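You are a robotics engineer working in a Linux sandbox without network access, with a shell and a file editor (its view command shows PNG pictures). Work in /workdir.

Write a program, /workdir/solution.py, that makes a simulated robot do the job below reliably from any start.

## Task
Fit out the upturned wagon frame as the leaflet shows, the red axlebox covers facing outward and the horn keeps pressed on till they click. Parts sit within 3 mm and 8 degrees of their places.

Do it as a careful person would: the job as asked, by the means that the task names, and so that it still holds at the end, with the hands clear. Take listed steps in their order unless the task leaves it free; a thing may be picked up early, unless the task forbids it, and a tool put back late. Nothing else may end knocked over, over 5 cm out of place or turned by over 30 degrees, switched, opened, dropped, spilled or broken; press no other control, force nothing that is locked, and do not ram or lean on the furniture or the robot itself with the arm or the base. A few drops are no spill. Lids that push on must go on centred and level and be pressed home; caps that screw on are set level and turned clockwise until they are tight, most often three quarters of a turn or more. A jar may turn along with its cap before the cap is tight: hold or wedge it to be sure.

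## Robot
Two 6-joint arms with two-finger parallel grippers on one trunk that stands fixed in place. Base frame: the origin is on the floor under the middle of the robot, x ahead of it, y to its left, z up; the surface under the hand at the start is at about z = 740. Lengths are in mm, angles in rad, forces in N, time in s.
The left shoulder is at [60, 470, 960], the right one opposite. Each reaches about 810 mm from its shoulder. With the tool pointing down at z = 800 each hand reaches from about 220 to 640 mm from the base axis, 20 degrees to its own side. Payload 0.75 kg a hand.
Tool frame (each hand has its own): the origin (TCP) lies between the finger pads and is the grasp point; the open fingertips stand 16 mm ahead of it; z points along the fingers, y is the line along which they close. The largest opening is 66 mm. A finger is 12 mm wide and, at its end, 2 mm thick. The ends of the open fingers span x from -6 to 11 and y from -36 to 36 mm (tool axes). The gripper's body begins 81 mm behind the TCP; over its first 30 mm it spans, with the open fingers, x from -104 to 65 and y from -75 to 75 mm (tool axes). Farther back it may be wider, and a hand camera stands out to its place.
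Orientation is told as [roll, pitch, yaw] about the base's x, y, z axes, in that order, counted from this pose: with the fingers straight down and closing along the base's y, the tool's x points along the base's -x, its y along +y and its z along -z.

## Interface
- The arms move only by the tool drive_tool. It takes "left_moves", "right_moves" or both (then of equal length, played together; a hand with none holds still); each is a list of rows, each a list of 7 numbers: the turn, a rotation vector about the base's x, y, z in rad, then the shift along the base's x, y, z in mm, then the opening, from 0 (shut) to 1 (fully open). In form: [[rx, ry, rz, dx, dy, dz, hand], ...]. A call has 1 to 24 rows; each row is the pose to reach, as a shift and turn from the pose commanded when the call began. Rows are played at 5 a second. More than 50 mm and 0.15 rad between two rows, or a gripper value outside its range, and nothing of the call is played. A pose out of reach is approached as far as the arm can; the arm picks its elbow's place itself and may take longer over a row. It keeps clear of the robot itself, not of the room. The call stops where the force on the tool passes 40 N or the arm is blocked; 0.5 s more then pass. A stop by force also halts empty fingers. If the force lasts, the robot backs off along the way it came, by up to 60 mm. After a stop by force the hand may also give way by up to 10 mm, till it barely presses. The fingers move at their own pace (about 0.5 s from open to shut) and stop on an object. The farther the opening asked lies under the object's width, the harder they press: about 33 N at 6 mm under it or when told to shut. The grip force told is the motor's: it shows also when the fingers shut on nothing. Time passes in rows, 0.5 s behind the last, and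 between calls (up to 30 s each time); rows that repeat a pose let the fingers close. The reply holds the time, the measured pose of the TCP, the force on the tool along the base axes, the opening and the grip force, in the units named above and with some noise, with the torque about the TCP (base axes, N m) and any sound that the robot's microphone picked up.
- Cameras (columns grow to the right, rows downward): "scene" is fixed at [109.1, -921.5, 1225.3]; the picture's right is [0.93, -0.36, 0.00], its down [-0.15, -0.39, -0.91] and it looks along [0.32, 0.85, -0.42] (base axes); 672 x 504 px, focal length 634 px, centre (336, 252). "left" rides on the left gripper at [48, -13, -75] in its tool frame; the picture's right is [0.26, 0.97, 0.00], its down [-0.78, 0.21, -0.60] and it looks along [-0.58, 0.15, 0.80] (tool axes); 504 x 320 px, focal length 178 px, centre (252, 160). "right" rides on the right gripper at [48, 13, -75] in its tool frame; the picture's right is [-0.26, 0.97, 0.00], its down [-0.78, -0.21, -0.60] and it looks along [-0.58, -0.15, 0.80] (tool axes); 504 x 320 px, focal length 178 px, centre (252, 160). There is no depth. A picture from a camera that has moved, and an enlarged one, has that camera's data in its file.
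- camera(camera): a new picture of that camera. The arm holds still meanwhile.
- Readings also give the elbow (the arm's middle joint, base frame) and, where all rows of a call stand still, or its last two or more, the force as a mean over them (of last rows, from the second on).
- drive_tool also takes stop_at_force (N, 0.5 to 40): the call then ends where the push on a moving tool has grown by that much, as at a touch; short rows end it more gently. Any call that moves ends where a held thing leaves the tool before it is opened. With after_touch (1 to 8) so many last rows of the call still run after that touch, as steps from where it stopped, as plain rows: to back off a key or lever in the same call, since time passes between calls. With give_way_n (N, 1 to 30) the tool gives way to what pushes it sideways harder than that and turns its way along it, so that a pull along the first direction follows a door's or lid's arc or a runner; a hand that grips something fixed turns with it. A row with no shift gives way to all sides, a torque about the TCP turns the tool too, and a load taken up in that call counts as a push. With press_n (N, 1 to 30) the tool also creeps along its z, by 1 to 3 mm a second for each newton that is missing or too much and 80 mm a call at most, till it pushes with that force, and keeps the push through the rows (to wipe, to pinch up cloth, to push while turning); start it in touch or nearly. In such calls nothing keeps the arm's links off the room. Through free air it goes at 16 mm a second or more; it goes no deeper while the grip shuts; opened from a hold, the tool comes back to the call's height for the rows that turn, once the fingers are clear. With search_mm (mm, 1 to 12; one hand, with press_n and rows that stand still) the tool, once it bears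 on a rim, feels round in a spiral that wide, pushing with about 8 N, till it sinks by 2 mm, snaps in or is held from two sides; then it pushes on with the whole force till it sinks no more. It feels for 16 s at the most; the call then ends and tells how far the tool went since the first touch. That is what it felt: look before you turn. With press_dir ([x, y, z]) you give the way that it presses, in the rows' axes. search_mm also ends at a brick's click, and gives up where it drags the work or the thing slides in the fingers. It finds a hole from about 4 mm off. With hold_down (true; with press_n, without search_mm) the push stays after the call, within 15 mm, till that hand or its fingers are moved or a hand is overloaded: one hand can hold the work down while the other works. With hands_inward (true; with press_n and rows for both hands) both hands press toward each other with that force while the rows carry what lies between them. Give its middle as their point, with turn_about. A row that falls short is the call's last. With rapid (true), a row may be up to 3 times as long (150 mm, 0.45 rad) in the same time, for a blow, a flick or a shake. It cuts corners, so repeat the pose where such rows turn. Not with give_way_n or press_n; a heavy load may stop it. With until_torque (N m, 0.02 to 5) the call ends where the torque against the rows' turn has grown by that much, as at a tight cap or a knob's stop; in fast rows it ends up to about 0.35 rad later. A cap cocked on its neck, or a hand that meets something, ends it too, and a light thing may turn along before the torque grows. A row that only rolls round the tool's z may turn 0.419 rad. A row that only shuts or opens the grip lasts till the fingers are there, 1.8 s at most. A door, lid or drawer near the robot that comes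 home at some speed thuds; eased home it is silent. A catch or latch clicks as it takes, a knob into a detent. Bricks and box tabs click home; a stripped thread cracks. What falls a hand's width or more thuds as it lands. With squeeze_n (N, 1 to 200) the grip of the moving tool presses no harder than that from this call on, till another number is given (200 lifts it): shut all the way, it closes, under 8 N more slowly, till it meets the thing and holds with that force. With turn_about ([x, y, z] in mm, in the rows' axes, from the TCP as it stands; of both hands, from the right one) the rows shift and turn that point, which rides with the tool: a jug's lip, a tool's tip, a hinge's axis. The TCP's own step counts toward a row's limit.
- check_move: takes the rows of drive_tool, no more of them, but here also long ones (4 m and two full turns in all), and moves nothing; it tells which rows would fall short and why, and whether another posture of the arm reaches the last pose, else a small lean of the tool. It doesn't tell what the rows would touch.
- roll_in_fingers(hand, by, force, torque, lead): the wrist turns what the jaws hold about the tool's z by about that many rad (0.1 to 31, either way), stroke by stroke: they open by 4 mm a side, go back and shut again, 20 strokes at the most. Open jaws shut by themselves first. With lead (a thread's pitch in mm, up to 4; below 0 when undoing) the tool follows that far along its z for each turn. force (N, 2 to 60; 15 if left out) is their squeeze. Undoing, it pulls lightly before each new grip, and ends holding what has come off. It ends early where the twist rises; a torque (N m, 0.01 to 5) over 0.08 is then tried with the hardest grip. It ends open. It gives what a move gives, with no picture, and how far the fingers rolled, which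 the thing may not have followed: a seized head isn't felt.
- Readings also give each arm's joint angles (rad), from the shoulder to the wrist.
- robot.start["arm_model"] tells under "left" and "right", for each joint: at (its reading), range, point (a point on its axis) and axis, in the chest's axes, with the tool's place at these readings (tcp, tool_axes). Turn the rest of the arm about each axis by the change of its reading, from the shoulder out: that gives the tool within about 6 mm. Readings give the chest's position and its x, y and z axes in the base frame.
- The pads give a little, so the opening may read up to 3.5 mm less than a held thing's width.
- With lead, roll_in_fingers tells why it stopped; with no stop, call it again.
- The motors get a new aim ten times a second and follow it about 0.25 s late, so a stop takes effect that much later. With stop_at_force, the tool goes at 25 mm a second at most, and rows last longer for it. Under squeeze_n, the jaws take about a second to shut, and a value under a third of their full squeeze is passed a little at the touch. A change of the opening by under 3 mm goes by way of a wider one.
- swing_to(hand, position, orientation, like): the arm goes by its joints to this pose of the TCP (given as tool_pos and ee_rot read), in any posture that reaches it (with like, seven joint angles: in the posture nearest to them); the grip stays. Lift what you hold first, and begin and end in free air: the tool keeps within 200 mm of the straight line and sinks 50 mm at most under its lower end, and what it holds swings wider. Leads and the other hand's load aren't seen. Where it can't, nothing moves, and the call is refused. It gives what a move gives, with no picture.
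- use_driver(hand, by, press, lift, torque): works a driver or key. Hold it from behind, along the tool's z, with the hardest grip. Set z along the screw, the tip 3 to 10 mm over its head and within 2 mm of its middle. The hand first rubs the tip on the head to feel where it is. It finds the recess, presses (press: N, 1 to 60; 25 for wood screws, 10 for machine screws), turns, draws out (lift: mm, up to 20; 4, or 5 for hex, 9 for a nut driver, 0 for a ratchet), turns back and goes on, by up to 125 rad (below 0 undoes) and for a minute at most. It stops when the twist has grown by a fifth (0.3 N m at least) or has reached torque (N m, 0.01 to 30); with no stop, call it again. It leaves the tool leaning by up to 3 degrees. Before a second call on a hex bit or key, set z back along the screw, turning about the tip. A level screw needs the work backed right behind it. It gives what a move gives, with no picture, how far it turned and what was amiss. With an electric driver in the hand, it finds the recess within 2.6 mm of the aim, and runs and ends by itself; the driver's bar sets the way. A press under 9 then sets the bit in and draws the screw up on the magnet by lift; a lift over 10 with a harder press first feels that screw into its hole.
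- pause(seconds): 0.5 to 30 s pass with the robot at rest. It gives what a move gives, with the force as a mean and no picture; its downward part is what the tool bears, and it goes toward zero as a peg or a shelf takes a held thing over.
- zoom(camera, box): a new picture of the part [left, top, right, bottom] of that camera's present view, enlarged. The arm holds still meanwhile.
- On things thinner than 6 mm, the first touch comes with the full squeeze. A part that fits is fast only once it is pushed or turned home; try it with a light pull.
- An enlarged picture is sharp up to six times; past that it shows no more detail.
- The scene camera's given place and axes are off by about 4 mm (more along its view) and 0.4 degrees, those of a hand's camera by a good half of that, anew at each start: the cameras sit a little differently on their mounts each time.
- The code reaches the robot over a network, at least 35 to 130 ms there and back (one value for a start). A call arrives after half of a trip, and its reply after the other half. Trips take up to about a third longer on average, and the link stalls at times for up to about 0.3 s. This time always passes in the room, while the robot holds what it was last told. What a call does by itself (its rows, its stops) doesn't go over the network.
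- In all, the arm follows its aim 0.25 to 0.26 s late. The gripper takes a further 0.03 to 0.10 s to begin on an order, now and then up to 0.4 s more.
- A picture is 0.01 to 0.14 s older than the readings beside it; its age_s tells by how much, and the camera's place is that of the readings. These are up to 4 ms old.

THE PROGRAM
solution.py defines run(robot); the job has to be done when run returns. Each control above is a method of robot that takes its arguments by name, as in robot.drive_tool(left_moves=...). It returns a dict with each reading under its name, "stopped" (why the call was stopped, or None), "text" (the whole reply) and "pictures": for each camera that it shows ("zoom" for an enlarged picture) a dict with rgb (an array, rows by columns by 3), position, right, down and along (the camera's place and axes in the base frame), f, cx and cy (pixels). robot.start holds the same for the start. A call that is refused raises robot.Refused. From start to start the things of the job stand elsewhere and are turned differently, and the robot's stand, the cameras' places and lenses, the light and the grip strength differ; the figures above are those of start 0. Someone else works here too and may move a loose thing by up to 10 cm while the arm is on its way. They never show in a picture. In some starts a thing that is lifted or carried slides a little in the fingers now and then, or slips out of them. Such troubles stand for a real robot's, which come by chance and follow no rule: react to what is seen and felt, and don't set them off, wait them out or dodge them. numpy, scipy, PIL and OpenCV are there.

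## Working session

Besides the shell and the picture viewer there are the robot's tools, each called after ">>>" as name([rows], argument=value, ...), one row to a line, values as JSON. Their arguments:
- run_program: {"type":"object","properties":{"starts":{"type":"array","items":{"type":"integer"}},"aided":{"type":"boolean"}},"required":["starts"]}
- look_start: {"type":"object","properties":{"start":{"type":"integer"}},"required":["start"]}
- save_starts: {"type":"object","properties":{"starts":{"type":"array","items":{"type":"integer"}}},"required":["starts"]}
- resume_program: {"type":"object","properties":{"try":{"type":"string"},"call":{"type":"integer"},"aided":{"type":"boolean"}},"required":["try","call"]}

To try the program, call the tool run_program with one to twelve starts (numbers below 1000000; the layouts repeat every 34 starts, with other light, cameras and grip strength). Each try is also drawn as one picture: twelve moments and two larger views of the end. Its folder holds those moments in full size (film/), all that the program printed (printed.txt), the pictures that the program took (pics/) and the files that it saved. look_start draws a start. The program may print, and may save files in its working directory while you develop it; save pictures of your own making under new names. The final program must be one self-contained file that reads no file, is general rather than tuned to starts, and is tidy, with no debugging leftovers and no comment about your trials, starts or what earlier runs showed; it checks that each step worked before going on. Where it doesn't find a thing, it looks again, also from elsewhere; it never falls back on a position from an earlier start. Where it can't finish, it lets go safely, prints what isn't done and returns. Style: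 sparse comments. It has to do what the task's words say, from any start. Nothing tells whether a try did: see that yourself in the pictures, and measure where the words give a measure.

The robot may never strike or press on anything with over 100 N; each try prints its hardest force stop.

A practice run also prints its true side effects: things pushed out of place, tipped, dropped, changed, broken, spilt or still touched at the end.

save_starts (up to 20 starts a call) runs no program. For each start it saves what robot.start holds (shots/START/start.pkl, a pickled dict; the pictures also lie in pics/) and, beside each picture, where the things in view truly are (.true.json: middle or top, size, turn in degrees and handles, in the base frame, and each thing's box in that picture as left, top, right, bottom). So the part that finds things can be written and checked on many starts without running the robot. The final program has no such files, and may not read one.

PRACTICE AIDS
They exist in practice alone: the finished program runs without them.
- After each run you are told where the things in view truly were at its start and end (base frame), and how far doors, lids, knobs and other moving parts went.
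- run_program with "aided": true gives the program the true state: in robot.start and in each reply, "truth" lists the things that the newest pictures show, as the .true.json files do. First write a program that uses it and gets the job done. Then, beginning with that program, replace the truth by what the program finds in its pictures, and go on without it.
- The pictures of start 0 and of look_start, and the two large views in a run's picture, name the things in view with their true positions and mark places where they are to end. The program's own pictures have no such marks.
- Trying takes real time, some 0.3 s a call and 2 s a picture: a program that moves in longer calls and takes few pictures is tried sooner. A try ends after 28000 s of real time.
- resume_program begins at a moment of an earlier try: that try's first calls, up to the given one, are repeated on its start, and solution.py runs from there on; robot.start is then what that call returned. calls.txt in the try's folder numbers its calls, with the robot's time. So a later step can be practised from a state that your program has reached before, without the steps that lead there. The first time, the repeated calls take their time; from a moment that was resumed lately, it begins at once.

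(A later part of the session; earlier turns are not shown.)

```bash
cd /workdir; cat src/f_finding.py src/h_worker.py
```

```text
# ---------------------------------------------------------------- finding things

def lattice(x, y, z):
    return box(np.atleast_1d(x), np.atleast_1d(y), np.atleast_1d(z))


def mirrored(*groups):
    return np.vstack([group * [s, t, 1] for group in groups for s, t in SIGNS])


FRAME_MARKS = {
    "red": mirrored(lattice((115, 123), (12, 45, 75), 34)),
    "wood": mirrored(lattice((40, 70, 98), (12, 38), 6), lattice(12, 36, 6)),
    "grey": mirrored(lattice((15, 50, 105), (62, 70), 22), lattice(27, (15, 40), 15)),
    "green": mirrored(lattice((30, 110), 112, 0), lattice(155, (20, 75), 0)),
}
BOARD_MARKS = {
    "wood": mirrored(lattice((30, 90, 145), 105, 10), lattice(145, (20, 60), 10)),
    "green": mirrored(lattice((30, 90, 145), 118, 5), lattice(158, (20, 60, 105), 5)),
}
LEAFLET_MARKS = {
    "white": np.vstack([lattice(0, np.linspace(-205, 205, 9), (8, 297)),
                        lattice(0, (-205, 205), (60, 120, 180, 240))]) @ rot(29 * DEG * Y).T,
    "green black": np.vstack([lattice(0, np.linspace(-205, 205, 9), (-8, 313)),
                              lattice(0, (-221, 221), (20, 90, 160, 230))]) @ rot(29 * DEG * Y).T,
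}


def spot_frame(views, poses, loose=0.0):
    """The frame, by its paints and then by its edges. Loose is for a camera whose pose is not yet known well."""
    T, cost = search(paint_cost(views, FRAME_MARKS, 25), poses, (14, 14, 10 * loose), (3 * loose, 3 * loose, 8))
    prior = belief((20, 20, 0.5 + 20 * loose), (0.15 + 6 * loose, 0.15 + 6 * loose, 10))
    starts = [T, *scatter(np.array([T] * 3), 3 * np.array([1, 1, loose]), 2 * np.array([loose, loose, 1]))]
    return max((fit(FRAME, start, views, prior=prior, reaches=(8, 5, 3, 2)) for start in starts), key=lambda f: f.score)


def spot_board(views, side):
    poses = strewn(1500, (500, 360 * side, TABLE), (140, 180, 0), (-0.7, 0.7))
    T, cost = search(paint_cost(views, BOARD_MARKS, 40), poses, (12, 12, 0), (0, 0, 5), size=150)
    return T if cost < 0.25 else None


def spot_leaflet(views):
    poses = strewn(1500, (700, 0, TABLE), (130, 300, 0), (-0.7, 0.7))
    T, cost = search(paint_cost(views, LEAFLET_MARKS, 60), poses, (15, 15, 0), (0, 0, 5), size=150)
    return T if cost < 0.3 else None


def table_grid(height, lift, step=3.0):
    cells = np.stack(np.meshgrid(np.arange(220, 860, step), np.arange(-700, 700, step), [0.0]), -1)[:, :, 0]
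    cells[..., 2] = height(cells) + lift
    return cells


def vote(views, cells, masks):
    """For a grid of points, the share of the views in whose masks they lie. The last mask tells what a view shows."""
    votes = 0
    for view in views:
        u = view.project(cells)
        steep = (view.eye - cells)[..., 2] > 0.55 * norm(view.eye - cells, axis=2)
        votes += sample(np.float32(masks(view)), u) * (view.shows(u) & steep)[..., None]
    return votes[..., :-1] / (votes[..., -1:] + 0.3)


def spot_wheelsets(views, bench):
    """Wheelsets that stand on their wheels: a steel bar between two red discs."""
    def masks(view):
        shown = view.free & ~view.covered(bench.wagon() + [(LEAFLET, bench.leaflet)], 2.0)
        return np.dstack([view.mask("grey white"), view.mask("red"), shown]) & shown[..., None]

    cells = table_grid(bench.height, 31)
    steel, red = cv2.split(cv2.GaussianBlur(vote(views, cells, masks), (0, 0), 0.7))
    middles = cells[(steel > 0.25) & (bench.inside(cells) > 10)]
    yaws = np.arange(0, 180, 6) * DEG

    def along(votes, x, y):
        offsets = np.vstack([lattice(x, y, 0) @ about_z(yaw).T for yaw in yaws])
        u = (middles[:, None, :2] + offsets[:, :2] - cells[0, 0, :2]) / 3
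        return sample(votes, u).reshape(len(middles), len(yaws), -1).mean(2)

    found = []
    if len(middles):
        discs = np.minimum(*(along(red, x, (-19, -12, 12, 19)) for x in (-46, 46)))
        scores = (along(steel, range(-30, 31, 10), 0) - along(steel, (-15, 0, 15), (-18, 18))) * np.sqrt(discs)
        while scores.max() > 0.17:
            i, k = np.unravel_index(scores.argmax(), scores.shape)
            found.append(pose(middles[i], about_z(yaws[k]) @ rot(90 * DEG * Y)))
            scores[norm(middles - middles[i], axis=1) < 45] = 0
    return found


FAMILIES = (("spring",), ("axlebox",), ("keep", "cylinder", "buffer"))


def families(view, wooden, ignored, grow=3.0):
    """The pixels that look like each family of parts, and last those that could show one."""
    a, b, _ = view.hues
    wood, redness = view.mask("wood"), a + 0.85 * b
    usual = np.median(redness[wood]) if wood.mean() > 0.15 else 0.03
    shiny = (redness > usual + 0.045) & (a > 0.2) & (b < -0.12) | wood & ~view.covered(wooden, 4.0)
    masks = np.dstack([view.mask("blue"), view.mask("bronze") | shiny, view.mask("black grey white"), view.free])
    return masks & (view.free & ~view.covered(ignored, grow))[..., None]


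def away_from(view, point):
    """Each pixel's distance from a point in mm, and the pixels to a mm there."""
    middle = view.project(point)
    scale = norm(view.project(point + view.T[:3, 0]) - middle)
    y, x = np.ogrid[:view.size[1], :view.size[0]]
    return np.hypot(x - middle[0], y - middle[1]) / scale, scale


def blob(view, mask, point, radius):
    """The part of the mask that hangs together near the point."""
    away, scale = away_from(view, point)
    mask = cv2.morphologyEx(np.uint8(mask), cv2.MORPH_OPEN, np.ones((3, 3))) > 0
    joined = cv2.dilate(np.uint8(mask), np.ones((int(2.5 * scale) + 1,) * 2))
    _, labels = cv2.connectedComponents(joined)
    weights = np.bincount(labels[mask], np.exp(-(away[mask] / radius) ** 2), 1)
    return mask & (labels == weights.argmax()) & (weights.max() > 4 * scale ** 2)


def filled(mask):
    """The mask's convex hull."""
    mask = np.uint8(mask)
    return (cv2.fillConvexPoly(mask, cv2.convexHull(cv2.findNonZero(mask)), 1) if mask.any() else mask) > 0


def likeness(kind, T):
    """Numbers that are equal for poses in which a part looks much the same."""
    x, y, z = T[:3, :3].T
    either = {"spring": z, "wheelset": z, "keep": x}.get(kind, 0 * z)
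    return np.r_[np.outer(either, either).ravel(), z * (not either.any()), y * (kind == "axlebox")]


def distinct(kind, poses, apart):
    marks, kept = np.array([likeness(kind, T) for T in poses]), []
    for i in range(len(poses)):
        if (norm(marks[kept] - marks[i], axis=1) > apart).all():
            kept.append(i)
    return kept


SILHOUETTES = dict(SHAPES, buffer=Shape([(solid.corners, solid.paint) for solid in SHAPES["buffer"].solids[:4]]))
CUBE = sorted(Rotation.create_group("O").as_matrix(), key=lambda R: -R[2, 2])
RESTING = {kind: poses[distinct(kind, poses, 0.1)] for kind in SHAPES
           for poses in [np.array([pose(-(SHAPES[kind].hull @ R[2]).min() * Z, about_z(a * DEG) @ R)
                                   for R in CUBE for a in (0, 22.5, 45, 67.5)])]}


def share_on(solids, T, views, masks):
    """From -1 to 1: whether the masks' pixels lie on these solids of a part."""
    hits, total = 0, 15
    for view, mask in zip(views, masks):
        eye, rays = at(inv(T), view.eye), view.rays(2 * np.argwhere(mask[::2, ::2].T)) @ T[:3, :3]
        hits += 2 * np.isfinite([solid.entry(eye, rays, 0.6) for solid in solids]).any(0).sum() - len(rays)
        total += len(rays)
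    return hits / total


def cover_bonus(kind, T, views):
    """Nothing if the red near an axlebox is where this pose has its cover, else less."""
    if kind != "axlebox":
        return 0
    masks = [view.mask("red") & (away_from(view, T[:3, 3])[0] < 17) for view in views]
    return 0.27 * (share_on(SHAPES[kind].solids[2:3], T, views, masks) - 0.8)


def right_way_up(T, views, blockers):
    """A keep, rolled so that its bolts are where the pictures have bright spots on it."""
    keep, masks = SHAPES["keep"], []
    for view in views:
        body, near = (view.covered([(keep, T)], grow, step=2) for grow in (-0.5, 2.5))
        light = view.hues[2]
        masks.append(near & view.mask("black grey white") & (light > 1.15 * np.quantile(np.r_[light[body], 255], 0.75)))
    rolls = [fit(keep, T @ pose(R=rot(a * DEG * X)), views, blockers, reaches=(4, 2), slack=0.2) for a in (0, 90, 180, 270)]
    return max(rolls, key=lambda found: found.score + 0.15 * share_on(keep.solids[1:], found.T, views, masks))


def silhouette(view, family, point, bench, others):
    """The extent of the part near the point."""
    masks = families(view, bench.wooden(), others, 1.0)
    mask, shown = masks[..., family], masks[..., 3]
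    if family == 1:
        mask = mask | view.mask("red")
    if family == 2:
        light = view.hues[2]
        tops = view.covered([(BOARD_TOP, T) for T in bench.boards.values()] + [(FLOOR, bench.frame)])
        for ground, paint in ((tops, "wood"), (~tops, "green")):
            if view.mask(paint).mean() > 0.05:
                mask = mask | ground & (light < 0.45 * np.median(light[view.mask(paint)]))
        inside = bench.inside(view.on_level(np.indices(view.size).T, TABLE))
        table = ndimage.binary_erosion(filled(ndimage.binary_opening(view.mask("green"), iterations=2)), iterations=3)
        shown = shown & (table & (inside > -10) | (inside > 20))
        shown &= tops | ~view.covered(bench.wooden(), 1.5) | masks[..., 2] & (light > 40)
    return extent(view, blob(view, mask & shown, point, 12), ~shown)


def locate(kinds, views, point, bench, others):
    """The kind and pose of the part that the views show near the point, and a score."""
    family = next(i for i, members in enumerate(FAMILIES) if kinds[0] in members)
    extents = [silhouette(view, family, point, bench, others) for view in views]
    if min(valid.mean() for _, valid in extents) < 0.3:
        return None, Fit(pose(point))
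    options = []
    for kind in kinds:
        poses = RESTING[kind].copy()
        poses[:, :3, 3] += [*point[:2], bench.height(point)]
        poses, misses = fit_outline(SILHOUETTES[kind], poses, views, extents, belief((15, 15, 5), 12))
        order = np.argsort(misses)
        own = [(misses[i] - cover_bonus(kind, poses[i], views), kind, poses[i])
               for i in order[distinct(kind, poses[order], 0.25)][:20]]
        options += sorted(own, key=lambda option: option[0])[:max(8 // len(kinds), 4)]
    options.sort(key=lambda option: option[0])
    if family == 0:
        return "spring", Fit(options[0][2], 1 - 0.7 * options[0][0])
    results, blockers = [], [(*other, 0.5) for other in others]
    for miss, kind, T in options:
        if miss < options[0][0] + 0.5 or max(found.score for _, found in results) < 0.55:
            results.append((kind, fit(SHAPES[kind], T, views, blockers, reaches=(14, 9, 6, 4, 2), slack=0.2, gap=4)))
    for _ in range(10):
        kind, best = max(results, key=lambda result: result[1].score)
        if best.score > 0.68:
            break
        T = scatter(best.T[None], 1.2, 4)[0]
        results.append((kind, fit(SHAPES[kind], T, views, blockers, reaches=(9, 6, 4, 2), slack=0.4, gap=4)))
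    if kind == "keep":
        return kind, right_way_up(best.T, views, blockers)
    for kind, found in results:
        found.score += cover_bonus(kind, found.T, views) - 0.08 * (found.T[2, 2] < -0.7)
    return max(results, key=lambda result: result[1].score)


def refit_spring(T, view, others, prior):
    """The score tells how well the blue patch fills the spring's shape."""
    hidden = view.covered([*view.fingers, *others], 0.4, norm(T[:3, 3] - view.eye) + 6, step=2)
    hidden |= ~view.covered([(SHAPES["spring"], T)], 4.5)
    mask = ndimage.binary_opening(PAINTS["blue"](*view.hues) & ~hidden, np.ones((3, 3)))
    if not mask.any():
        return Fit(T)
    T = fit_outline(SHAPES["spring"], T[None], [view], [extent(view, mask, hidden)], 4 * prior)[0][0]
    patch = filled(mask)[~hidden]
    shape = view.covered([(SHAPES["spring"], T)], step=2)[~hidden]
    return Fit(T, (patch & shape).sum() ** 3 / (shape.sum() ** 2 * patch.sum() + 1))


def refit(kind, T, views, others, prior, slack=0.001):
    """A part that should be near this pose; it is looked for farther around if it isn't."""
    if kind == "spring":
        return refit_spring(T, views[-1], others, prior)
    spread = np.diag(np.linalg.inv(prior)) ** 0.5
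    blockers = [(*other, 0.2) for other in others]
    scale = max(view.f / norm(T[:3, 3] - view.eye) for view in views)
    reaches = np.geomspace(max(3 * scale, 6), 2, 4)
    best = Fit(T)
    for start in [T, *scatter(np.array([T] * 12), 1.5 * spread[:3], 1.5 * spread[3:] / DEG)]:
        found = fit(SHAPES[kind], start, views, blockers, prior, reaches, anchor=T, slack=slack)
        best = max(best, found, key=lambda f: f.score)
        if best.score > 0.66:
            break
    return best


def clues(views, bench):
    """A grid over the table, and how strongly the views show each family of parts there."""
    cells, ignored = table_grid(bench.height, 8), bench.known()
    votes = vote(views, cells, lambda view: families(view, bench.wooden(), ignored)) * np.float32([2.2, 1.3, 1])
    votes[bench.inside(cells) < 0] = 0
    votes[bench.inside(cells) < 12, 2] = 0
    return cells, cv2.GaussianBlur(votes, (0, 0), 1.7)


def table_outline(views):
    """The sides of the table top, as lines."""
    cells = np.stack(np.meshgrid(np.arange(150, 950, 4.0), np.arange(-800, 800, 4.0), [TABLE]), -1)[:, :, 0]
    votes = np.zeros(cells.shape[:2])
    for view in views:
        u = view.project(cells)
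        votes += sample(np.float32(2.0 * view.mask("green") - view.free), u) * view.shows(u)
    blobs, _ = ndimage.label(ndimage.binary_opening(votes > 0, iterations=1))
    sizes = np.bincount(blobs.ravel())
    return ConvexHull(cells[(blobs > 0) & (sizes[blobs] > 300)][:, :2]).equations
# ---------------------------------------------------------------- moving about and looking

SPANS = {"spring": 50, "axlebox": 65, "keep": 80, "cylinder": 80, "buffer": 85, "wheelset": 180}


class Scout:
    """Moves the arms through free air and keeps the picture of the bench up to date."""

    def __init__(self, robot):
        self.robot = robot
        self.arms = [Arm(robot, "left"), Arm(robot, "right")]
        self.bench, self.busy = Bench(), self.arms[0]

    def room(self, arm, T, things):
        load = [at(arm.load.T, SKINS[arm.load.kind])] if arm.load else []
        return gap(at(T, np.vstack([PALM_SKIN, finger_skin(arm.width), *load])), things)

    def route(self, arm, goal):
        """The lowest way to the goal that stays clear of everything."""
        start, things = arm.T, self.bench.things()
        ends = [(T[:3, 3], self.room(arm, T, things) - 1.5) for T in (start, goal)]

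        def clear(q):
            T = arm.forward(q + arm.offsets)
            return self.room(arm, T, things) >= min(16, *(room + 0.15 * norm(T[:3, 3] - p) for p, room in ends))

        for height in (0, 70, 100, 130, 170, 220, 280):
            back = max(height - 170, 0) * X
            stops = [start] + [arm.drawn_in(shifted(T, (TABLE + height - T[2, 3]) * Z - back))
                               for T in (start, goal) if T[2, 3] < TABLE + height] + [goal]
            legs = [arm.path(a, b, 32, 7) for a, b in zip(stops, stops[1:])]
            if all(clear(q) for leg in legs for q in leg):
                return [q for leg in legs for q in leg + leg[-1:]][:-1]
        raise Trouble(f"no clear way for the {arm.name} arm")

    def park(self, arm):
        home = pose((290, 540 * arm.side, 1000), DOWN)
        if norm(arm.T[:3, 3] - home[:3, 3]) > 50:
            self.busy = arm
            arm.follow(self.route(arm, home))

    def go(self, arm, goal, opening=None):
        for other in self.arms:
            if other is not arm:
                self.park(other)
        self.busy = arm
        if opening and opening != arm.opening:
            arm.jaws(opening)
        arm.follow(self.route(arm, goal))

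    def facing(self, arm, point, distance, turn=0.0, lean=0.0, sway=0.0):
        """A pose from which the camera sees the point beside the fingertips."""
        R = about_z(heading(point - arm.shoulder)) @ rot([sway * DEG, -lean * DEG, 0]) @ about_z(turn * DEG) @ DOWN
        return pose(point - R @ (arm.mount[:3, 3] + distance * unit(np.array([-0.25, 0.06 * arm.side, 1]))), R)

    def face(self, arm, point, distance, turn=0.0, lean=0.0):
        for more, tilt in sorted(itertools.product((0, 50, 100), range(-20, 65, 4)),
                                 key=lambda option: option[0] + abs(option[1] - lean)):
            T = self.facing(arm, point, distance + more, turn, tilt)
            if arm.reaches(T, 15) and self.room(arm, T, self.bench.things()) > 18:
                return self.go(arm, T)
        raise Trouble(f"the {arm.name} camera can't get there")

    def viewpoint(self, arm, point, distance, earlier=(), without=None):
        """A pose near the present one with a free sight of the point, well apart from earlier views."""
        options, things = [], self.bench.things(without)
        for more, turn, lean, sway in itertools.product((0, 50, 110), (0, 50, -50, 100, -100), (-12, 0, 15, 30, 45),
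                                                        (0, 20, -20, 35, -35)):
            T = self.facing(arm, point, distance + more, turn, lean, sway)
            if arm.reaches(T, 10):
                sight = at(T, arm.mount[:3, 3]) - point
                alike = sum(max(0, 42 * DEG - angle(sight, view.eye - point)) for view in earlier)
                options.append((6 * alike + 2 * angle(sight, Z) ** 2 + 0.4 * norm(arm.joints(T) - arm.q) + more / 50, T))
        marks, best = point + circle(7, 4, 6), (np.inf, None)
        for cost, T in sorted(options, key=lambda option: option[0]):
            if cost < best[0] and self.room(arm, T, things) > 15:
                eye = at(T, arm.mount[:3, 3])
                hidden = np.any([shape.hides(at(inv(place), eye), at(inv(place), marks)) for shape, place in things], 0)
                best = min(best, (cost + 3 * hidden.mean(), T), key=lambda option: option[0])
        if best[1] is None:
            raise Trouble(f"the {arm.name} camera can't get there")
        return best[1]

    def sight_frame(self, arm):
        """Looks for the frame before the arm is calibrated."""
        for x, y, turn in ((490, 0, 40), (480, 140, 20), (480, -140, 60), (400, 0, 0), (580, 0, 40)):
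            self.face(arm, np.array([x, y, TABLE]), 400, turn * arm.side, 20)
            picture = arm.look().source
            arm.gains = white_balance(picture["rgb"])
            view = arm.view(picture)
            found = spot_frame([view], strewn(8000, (520, 0, TABLE), (230, 320, 10)), 1.0)
            if found.score > 0.6 and found.count > 350:
                return view, found
        raise Trouble("the wagon frame is not to be seen")

    def calibrate(self):
        """Finds the cameras' mounts and the joints' offsets from views of the frame."""
        sightings, targets = [], {}
        for arm in self.arms:
            first, found = self.sight_frame(arm)
            views, readings, fingers = [first], [], []
            for distance, turn, lean in ((260, 0, 25), (230, -70, 0), (300, 0, 0), (230, 75, 0), (300, 130, 0)):
                self.face(arm, found.T[:3, 3] + 30 * Z, distance, turn * arm.side, lean)
                readings.append(arm.rest(1.0))
                views.append(arm.look())
                if abs(turn) < 100:
                    fingers.append(arm.look(first.centre - [0, 10], 2.5))
            fit_told(arm, readings, views[1:])
            if fit_mount(arm, fingers).score < 0.8:
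                raise Trouble(f"the {arm.name} fingers are not to be seen")
            if found.T[:3, 0] @ targets.setdefault("frame", found.T)[:3, 0] < 0:
                found.T = found.T @ pose(R=about_z(np.pi))
            for k, old in enumerate(views):
                view = arm.view(old.source)
                guesses = scatter(np.array([targets["frame"] if k else found.T] * 300), 5, 1)
                sightings.append((arm, view, "frame", spot_frame([view], guesses, 0.5)))
                misses = fit_offsets(sightings, targets)
        if (misses > 15).sum() > 1 or max(abs(arm.offsets[0]) for arm in self.arms) > 4.5 * DEG:
            raise Trouble("the views of the frame don't agree")
        self.bench.frame = targets["frame"]
        return [sighting[:2] for sighting in sightings]

    def recalibrate(self, shots):
        """Refines the calibration with the boards, which lie at other reaches than the frame."""
        targets = {"frame": self.bench.frame, **self.bench.boards}
        for _ in range(2):
            sightings = []
            for arm, old in shots:
                view = arm.view(old.source)
                for name, shape in (("frame", FRAME), (arm.name, BOARD)):
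                    if norm(view.eye - targets[name][:3, 3]) < 480:
                        found = fit(shape, targets[name], [view], prior=belief(3, 0.5), reaches=(4, 2))
                        if found.score > 0.6 and found.count > 60:
                            sightings.append((arm, view, name, found))
            fit_offsets(sightings, targets)
        self.bench.frame, self.bench.boards = targets.pop("frame"), targets

    def sweep(self, arm, vary=0.0):
        """Pictures of this arm's half of the table: whole ones and enlarged ones."""
        whole, enlarged = [], []
        for x, y, lean in ((350, 120, 0), (455, 150, 0), (540, 180, 6), (600, 220, 20),
                           (600, 420, 20), (550, 420, 3), (455, 420, 0), (350, 400, 0)):
            dx, dy, turn = RANDOM.uniform(-1, 1, 3) * vary * (45, 60, 0.5)
            self.go(arm, arm.drawn_in(pose((x + dx, (y + dy) * arm.side, 1015), rot([0, -lean * DEG, turn]) @ DOWN)), OPEN)
            whole.append(arm.look())
            enlarged += [arm.look((u, 0), 2) for u in (0, whole[0].size[0])]
        return [(arm, view) for view in whole], [(arm, view) for view in enlarged]

    def map_fixtures(self, whole):
        bench, views = self.bench, [view for _, view in whole]
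        for arm in {arm for arm, _ in whole}:
            board = spot_board([view for by, view in whole if by is arm], arm.side)
            if board is not None:
                bench.boards[arm.name] = board
        if bench.leaflet is None:
            bench.leaflet, bench.outline = spot_leaflet(views), table_outline(views)
        if bench.leaflet is None or len(bench.boards) < 2:
            raise Trouble("the boards or the leaflet are not to be seen")

    def nearest(self, point):
        return min(self.arms, key=lambda arm: norm(point - arm.shoulder) + 60 * arm.side)

    def inspect(self, kinds, T, arm=None):
        """Looks at a spot from two or more sides and notes the part that is there."""
        bench, point, views = self.bench, T[:3, 3], []
        arm = arm or self.nearest(point)
        span = max(SPANS[kind] for kind in kinds)
        others = bench.known()
        while len(views) < 4:
            self.go(arm, self.viewpoint(arm, point, 150 + 0.4 * span, views), OPEN)
            views.append(arm.look_at(point, span))
            if len(views) < 2:
                continue
            if "wheelset" in kinds:
                kind, found = "wheelset", refit("wheelset", T, views[-2:], others, belief((4, 4, 2), (1, 1, 4)), 0.2)
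            else:
                kind, found = locate(kinds, views[-2:], point, bench, others)
            trace("inspect", kind, found.score, found.T[:3, 3], angle(found.T[:3, 2], Z) / DEG)
            if found.score > 0.55:
                return bench.add(kind, found.T)
            if kind is None and len(views) > 2:
                break
        return None

    def survey(self, arms, shots=None, vary=0.0):
        """Looks over the table for all parts whose place isn't known."""
        bench, whole, enlarged = self.bench, [], []
        for arm in arms:
            more = self.sweep(arm, vary)
            whole, enlarged = whole + more[0], enlarged + more[1]
        if shots:
            self.map_fixtures(whole)
            self.recalibrate(shots + whole)
        views = [arm.view(view.source) for arm, view in enlarged]
        for T in spot_wheelsets(views, bench) if bench.missing("wheelset") else ():
            if clearance(T[None, :3, 3], bench.loose()) > 5:
                self.inspect(("wheelset",), T)
        cells, votes = clues(views, bench)
        while True:
            spots = []
            for family, kinds in enumerate(FAMILIES):
                own = votes[..., family]
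                for _ in range(sum(max(bench.missing(kind), 0) for kind in kinds)):
                    if own.max() > 0.33:
                        near = norm(cells - cells.reshape(-1, 3)[own.argmax()], axis=2) < (15, 22, 32)[family]
                        blobs = ndimage.label(near & (own > 0.5 * own.max()))[0]
                        spots.append((cells[blobs == blobs.flat[own.argmax()]].mean(0), kinds))
                        own[near] = 0
            if not spots:
                return
            for point, kinds in sorted(spots, key=lambda spot: -spot[0][1]):
                if clearance(point[None], bench.loose()) > 2:
                    self.inspect(kinds, pose(point))
```

```bash
cd /workdir; cat src/i_grips.py src/i_room.py
```

```text
# ---------------------------------------------------------------- choosing grips

TIP = np.array([3.4, 0, 16])


class Grip:
    """The tool's pose on a part: the fingers close along an axis and reach past a point by some depth."""

    def __init__(self, point, closing, tilt, depth, width, cost=0.0):
        along = rot(tilt * DEG * closing) @ -Z
        R = np.c_[np.cross(closing, along), closing, along]
        self.T, self.width, self.cost = pose(point - R @ (TIP - depth * Z), R), width, cost
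        self.point = np.array(point, float)


def spins(step, flips):
    return np.array([pose(R=about_z(a * DEG) @ rot(flip * DEG * X)) for a in range(0, 360, step) for flip in flips])


ANY_TILT = range(-180, 180, 9)
GRIPS = {
    "spring": [Grip(0 * Z, Y, tilt, depth, 11.5, cost)
               for tilt in range(-90, 91, 9) for depth, cost in ((5, 0), (3, 0.5), (1.5, 1.5))],
    "cylinder": [Grip(z * Z, Y, tilt, 4.5, 32, cost) for tilt in ANY_TILT for z, cost in ((1, 0), (4, 0.4))],
    "axlebox": [Grip(1.3 * Y, s * closing, tilt, depth, width, cost) for closing, width in ((Y, 18.6), (X, 27))
                for s in (1, -1) for tilt in ANY_TILT for depth, cost in ((5.5, 0), (3, 0.8))],
    "keep": [Grip(z * Z, closing, tilt, depth, width, cost) for closing, width in ((Y, 12), (X, 44))
             for tilt in ANY_TILT for z, depth, cost in ((1, 4, 0), (1.5, 3, 0.5), (1, 1, 1.5), (0, 1.5, 1.5))],
    "buffer": [Grip(z * Z, Y, s * (90 + tilt), 5, 16, (tilt / 15) ** 2 + cost) for z, cost in ((2, 0), (4.5, 0.2))
               for s in (1, -1) for tilt in (-45, -30, -15, -8, 0, 8, 15, 30, 45)],
    "wheelset": [Grip(0 * Z, Y, 90 + tilt, 10, 12) for tilt in (-16, -8, 0, 8, 16)],
}
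SYMMETRIES = {"spring": spins(15, (0, 180)), "cylinder": spins(15, (0,)), "axlebox": spins(360, (0,)),
              "keep": spins(180, (0,)), "buffer": spins(6, (0,)), "wheelset": spins(6, (0, 180))}
ROUND = ("spring", "cylinder", "buffer", "wheelset")


def matched(kind, T, place):
    """The pose that fills the place and is turned least from T."""
    if kind in ROUND:
        axis = place[:3, 2] * (-1 if kind in ("spring", "wheelset") and place[:3, 2] @ T[:3, 2] < 0 else 1)
        return pose(place[:3, 3], rot(unit(np.cross(T[:3, 2], axis)) * angle(T[:3, 2], axis)) @ T[:3, :3])
    return max(place @ SYMMETRIES[kind], key=lambda option: option[:3, 0] @ T[:3, 0])


class Stand:
    """A pose of the tool at a part, and how far the fingers open there."""

    def __init__(self, cost=np.inf, T=None, opening=OPEN):
        self.cost, self.T, self.opening = cost, T, opening
        self.place = None


class Plan:
    def __init__(self, cost=np.inf, arm=None, part=None, grip=None, pick=None, put=None):
        self.cost, self.arm, self.part, self.grip, self.pick, self.put = cost, arm, part, grip, pick, put


def snugness(T, width, things):
    """A cost for how little room the hand has, and how far to open it."""
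    best, shut = (np.inf, OPEN), at(T, finger_skin(width - 1))
    if gap(at(T, PALM_SKIN), things, 8) > 5:
        for slack, more in ((14, 0), (8, 0.4), (5, 1.5)):
            room = gap(at(T, finger_skin(width + slack)), things, 4)
            if room > 0.6:
                best = min(best, (more + 0.7 * max(0, 2.9 - room) ** 2, width + slack))
            if not -3.5 < room < 2.5:
                break
    room = min(clearance(shut + up * Z, things, 4) for up in (5, 17, 29)) if best[0] < np.inf else 0
    return (best[0] + max(0, 3.8 - room) ** 2 if room > 1.2 else np.inf), best[1]


def best_stand(arm, poses, costs, widths, things, limit, approach=0 * Z):
    best = Stand()
    for i in np.argsort(costs):
        if costs[i] >= min(best.cost, limit):
            break
        if arm.reaches(poses[i], 3) and all(arm.reaches(shifted(poses[i], by)) for by in (40 * Z, approach)):
            cost, opening = snugness(poses[i], widths[i], things)
            if costs[i] + cost < best.cost:
                best = Stand(costs[i] + cost, poses[i], opening)
    return best


def plan_move(arm, part, goals, bench, whim, penalties=0.0, care=1.0, limit=25.0, approach=0 * Z):
    """The best way for an arm to bring a part to one of the goals with a single grip. Whim lets chance have a say."""
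    starts, skews = part.T @ SYMMETRIES[part.kind], np.zeros(len(SYMMETRIES[part.kind]))
    if part.kind not in ROUND:
        skews = np.repeat([0, 13, -13, 26, -26], len(starts)) * DEG
        starts = pose(part.middle) @ turns(np.outer(skews, Z)) @ pose(-part.middle) @ np.tile(starts, (5, 1, 1))
    options, things = [], bench.things(part)
    dislikes = (skews / (8 * DEG)) ** 2 + RANDOM.uniform(0, whim, len(starts))
    penalties = penalties + RANDOM.uniform(0, whim, len(goals))
    for grip in GRIPS[part.kind]:
        picks, puts = starts @ grip.T, goals @ grip.T
        first = arm.strain(picks) + dislikes + 3 * picks[:, 2, 1] ** 2
        second = care * arm.strain(puts) + penalties
        options.append((grip.cost + first.min() + second.min(initial=np.inf), grip, picks, first, puts, second))
    best = Plan()
    for least, grip, picks, first, puts, second in sorted(options, key=lambda option: option[0]):
        spare = min(best.cost, limit) - least
        if not spare > 0:
            break
        put = best_stand(arm, puts, second, np.full(len(puts), grip.width), things, second.min() + spare, approach)
        pick = best_stand(arm, picks, first, grip.width + 28 * abs(skews), things,
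                          first.min() + spare + second.min() - put.cost)
        if grip.cost + pick.cost + put.cost < best.cost:
            best = Plan(grip.cost + pick.cost + put.cost, arm, part, grip, pick, put)
            put.place = put.T @ inv(grip.T)
    return best
# ---------------------------------------------------------------- choosing places on the table

def rim(x, y, step=16):
    return mirrored(lattice(np.arange(x, 0, -step), y, 0), lattice(x, np.arange(y, 0, -step), 0))


FOOTPRINT = np.vstack([rim(END, 78), mirrored(lattice(142, 0, 0))])
BUFFER_ROOM = mirrored(lattice((140, 158, 176, 194), (30, 58), 0))
RELAY = dict(dict.fromkeys(ORDER, (7, 0)), buffer=(0, 7), wheelset=(0, 30))  # the cost of getting a part to each arm
HEADSTOCK, TRAIL = 119.0, 270.0
TOW_GRIPS = {end: np.array([Grip(np.array([end * HEADSTOCK, y, 26]), s * X, tilt, 10, 12).T
                            for y in (18, -18) for s in (1, -1) for tilt in range(-45, 46, 9)]) for end in (1, -1)}


def spread(poses, points):
    """The points under each of many poses."""
    return points @ poses[:, :3, :3].transpose(0, 2, 1) + poses[:, None, :3, 3]


def towed(frames, ends, shifts):
    """Where the frames get to when one headstock is drawn along a line and the other end trails."""
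    axes = frames[:, :3, 0] * ends[:, None]
    askew = wrap(heading(axes.T) - heading(shifts.T))
    out = turns(np.outer(2 * np.arctan(np.tan(askew / 2) * np.exp(-norm(shifts, axis=1) / TRAIL)) - askew, Z)) @ frames
    out[:, :3, 3] = frames[:, :3, 3] + shifts + HEADSTOCK * (axes - out[:, :3, 0] * ends[:, None])
    return out


def tow_path(frame, end, shift):
    shares = np.linspace(0, 1, 2 + int(norm(shift) / 7))
    return towed(np.array([frame] * len(shares)), np.full(len(shares), end), np.outer(shares, shift))


def beside(frames, points):
    """How far each point lies from the room that the wagon takes up in each pose."""
    local = abs(spread(np.linalg.inv(frames), points)[..., :2])
    return np.minimum(*(norm(np.maximum(local - half, 0), axis=2) for half in ((END, 78), (165, 58))))


def in_the_way(bench, path):
    rooms = [beside(path, at(part.T, part.shape.bounds)).min(1) for part in bench.parts]
    return [part for part, room in zip(bench.parts, rooms)
            if part.kind != "wheelset" and (room.min() < min(18, room[0]) or room[-1] < 30)]


@cache
def leans(kind, index):
    """For each way that the tool can lean as it fills a place: a cost, and its position and axis on the frame."""
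    if index:
        mirror = np.diag([*np.where(PLACES[kind][index][:2, 3] < 0, -1, 1), 1, 1])
        return [(cost, mirror @ T) for cost, T in leans(kind, 0)]
    frame, best = pose(TABLE * Z), {}
    things = [(FRAME, frame)] + [(SHAPES[other], frame @ T) for other in ORDER[:ORDER.index(kind)] for T in PLACES[other]]
    for grip in sorted(GRIPS[kind], key=lambda grip: grip.cost):
        for T in PLACES[kind][0] @ SYMMETRIES[kind] @ grip.T:
            lean = tuple(np.round(6 * T[:2, 2]))
            least = best.get(lean, (5,))[0]
            if T[2, 2] < -0.65 and grip.cost < least - 0.3:
                cost = grip.cost + snugness(frame @ T, grip.width, things)[0]
                if cost < least:
                    best[lean] = cost, T
    return list(best.values())


def effort(frames, arm, kind, index):
    """How awkward it is to fill a place, for each of many poses of the frame."""
    way, stops = way_in(kind, PLACES[kind][index]), (0, HOVER[kind] + 10) if kind == "buffer" else (0,)
    return np.min([cost + np.max([arm.strain(frames @ shifted(T, -back * way)) for back in stops], 0)
                   for cost, T in leans(kind, index)], 0)


def efforts(frames, arms, kind, index):
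    return np.array([effort(frames, arm, kind, index) + more for arm, more in zip(arms, RELAY[kind])])


def plan_tow(bench, arms, jobs, urge, count=6000):
    """Up to three tows that make the weighted jobs easier: for each the end to hold and the frame's path."""
    def free(frames, points):
        W = spread(frames, points)
        sheet = at(inv(bench.leaflet), W)
        return np.min([bench.off_boards(W), np.maximum(-sheet[..., 0], abs(sheet[..., 1]) - 212) - 25,
                       bench.inside(W) + 40, W[..., 0] - TRUNK + 40], 0).min(1)

    def cost(frames):
        W = spread(frames, needed)
        total = (np.maximum(70 + at(inv(bench.leaflet), W)[..., 0].max(1), 0) / 25) ** 2
        total += 4 * ((np.maximum(60 - bench.inside(W), 0) / 30) ** 2).mean(1)
        for job, weight in jobs.items():
            total += weight * np.minimum(efforts(frames, arms, *job).min(0), 14)
        return total

    now, buffers = bench.frame[None], [kind for kind, _ in bench.fitted].count("buffer")
    body = np.vstack([FOOTPRINT, BUFFER_ROOM[abs(BUFFER_ROOM[:, 0]) < (160 if buffers else 0)]])
    needed = body if buffers == 4 else np.vstack([FOOTPRINT, BUFFER_ROOM])
    ends, shifts = RANDOM.choice((1, -1), (3, count)), RANDOM.normal(size=(3, count, 3)) * [100, 100, 0]
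    stops, margin = np.tile(now, (4, count, 1, 1)), min(free(now, body)[0] - 1, 8)
    costs, options = np.zeros(count), []
    for leg in range(3):
        stops[leg + 1] = towed(stops[leg], ends[leg], shifts[leg])
        costs += np.where(free(stops[leg + 1], body) > margin, 1.2 + norm(shifts[leg], axis=1) / 200, np.inf)
        for end in (1, -1):
            own = (ends[leg] == end) & np.isfinite(costs)
            costs[own] += 0.3 * np.min([np.maximum(*(arm.strain(frames[own] @ grip) for frames in stops[leg:leg + 2]))
                                        for arm in arms for grip in TOW_GRIPS[end][1:10]], 0)
        sound = np.flatnonzero(np.isfinite(costs))
        if not len(sound):
            break
        final = sound[free(stops[leg + 1, sound], needed) > 12]
        crowd = (beside(stops[leg + 1, final], np.array([part.middle for part in bench.parts])) < 45).sum(1)
        options += [(total, stops[:leg + 1, i], ends[:leg + 1, i], shifts[:leg + 1, i])
                    for total, i in zip(costs[final] + cost(stops[leg + 1, final]) + 0.7 * crowd, final)]
        drawn = RANDOM.choice(sound, count)
        stops, costs = stops[:, drawn], costs[drawn]
        ends, shifts = (np.concatenate([legs[:leg + 1, drawn], legs[leg + 1:]]) for legs in (ends, shifts))
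    present = cost(now)[0] + urge - 1 + 20 * (free(now, needed)[0] < 2 and buffers < 4)
    for _, *legs in sorted((option for option in options if option[0] < present), key=lambda option: option[0]):
        tows = [(end, tow_path(frame, end, shift)) for frame, end, shift in zip(*legs)]
        if all(free(path, body).min() > margin for _, path in tows):
            return tows
    return []


def remoteness(arm, points):
    """How awkward it is for an arm to grip something at each of the points."""
    across = np.cross(unit((points - arm.shoulder) * [1, 1, 0]), Z)
    tools = np.array([turns(across * lean * DEG) @ pose(R=DOWN) for lean in (0, 15, 30, 45)])
    tools[..., :3, 3] = points + 20 * Z
    return np.min([arm.strain(leaning) for leaning in tools], 0)


def set_down_poses(bench, part, giver, arm, index, frames):
    """Poses on the table, clear of these poses of the frame, and how awkward it would be for the arm to go on from each."""
    kind, cells = part.kind, table_grid(bench.height, 0, 20).reshape(-1, 3)
    if kind == "wheelset":
        poses = [T @ spin for T in bench.stalls if clearance(at(T, SKINS[kind]), bench.loose(part)) > 8 for spin in spins(24, (0, 180))]
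        return np.reshape(poses, (-1, 4, 4)), np.full(len(poses), 10.0)
    room = np.min([shape.distance(at(inv(T), cells + 14 * Z), 200) for shape, T in bench.fixtures()[2:] + bench.loose(part)]
                  + [beside(frames, cells).min(0) - 15, bench.inside(cells) - 25, abs(bench.off_boards(cells)) + 32], 0)
    room -= norm(part.shape.hull, axis=1).max()
    costs = 1.5 * remoteness(arm, cells) + 0.3 * remoteness(giver, cells)
    costs += norm(cells - part.middle, axis=1) / 300 + (np.maximum(60 - room, 0) / 25) ** 2
    costs[(room < 36) | (cells[:, 0] < TRUNK + 70)] = np.inf
    stances = np.array([pose(-(part.shape.hull @ R[2]).min() * Z, about_z(a * DEG) @ R) for R in CUBE for a in range(0, 90, 15)])
    stances = stances[stances[:, 2, 3] < max(18, stances[:, 2, 3].min() + 1)]
    last = min(leans(kind, index), key=lambda lean: min(lean[0] + arm.strain(frames[-1:] @ lean[1])[0], 20) + lean[1][2, 2])[1]
    grips = SYMMETRIES[kind] @ inv(PLACES[kind][index]) @ last
    poses, penalties = [], []
    while len(poses) < 12 and np.isfinite(costs.min()):
        spot = cells[costs.argmin()]
        poses.append(pose(spot) @ stances)
        direct = arm.strain((poses[-1][:, None] @ grips).reshape(-1, 4, 4)).reshape(len(stances), -1).min(1)
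        halfway = poses[-1].copy()
        halfway[:, :3, 2] = -unit(1.01 * Z + stances[:, :3, 2])
        penalties.append(costs.min() + np.minimum(1.5 * direct, 11 + np.minimum(arm.strain(halfway), 5) + 9 * (stances[:, 2, 2] < -0.5)))
        costs[norm(cells - spot, axis=1) < 70] = np.inf
    return np.reshape(poses, (-1, 4, 4)), np.ravel(penalties)
```

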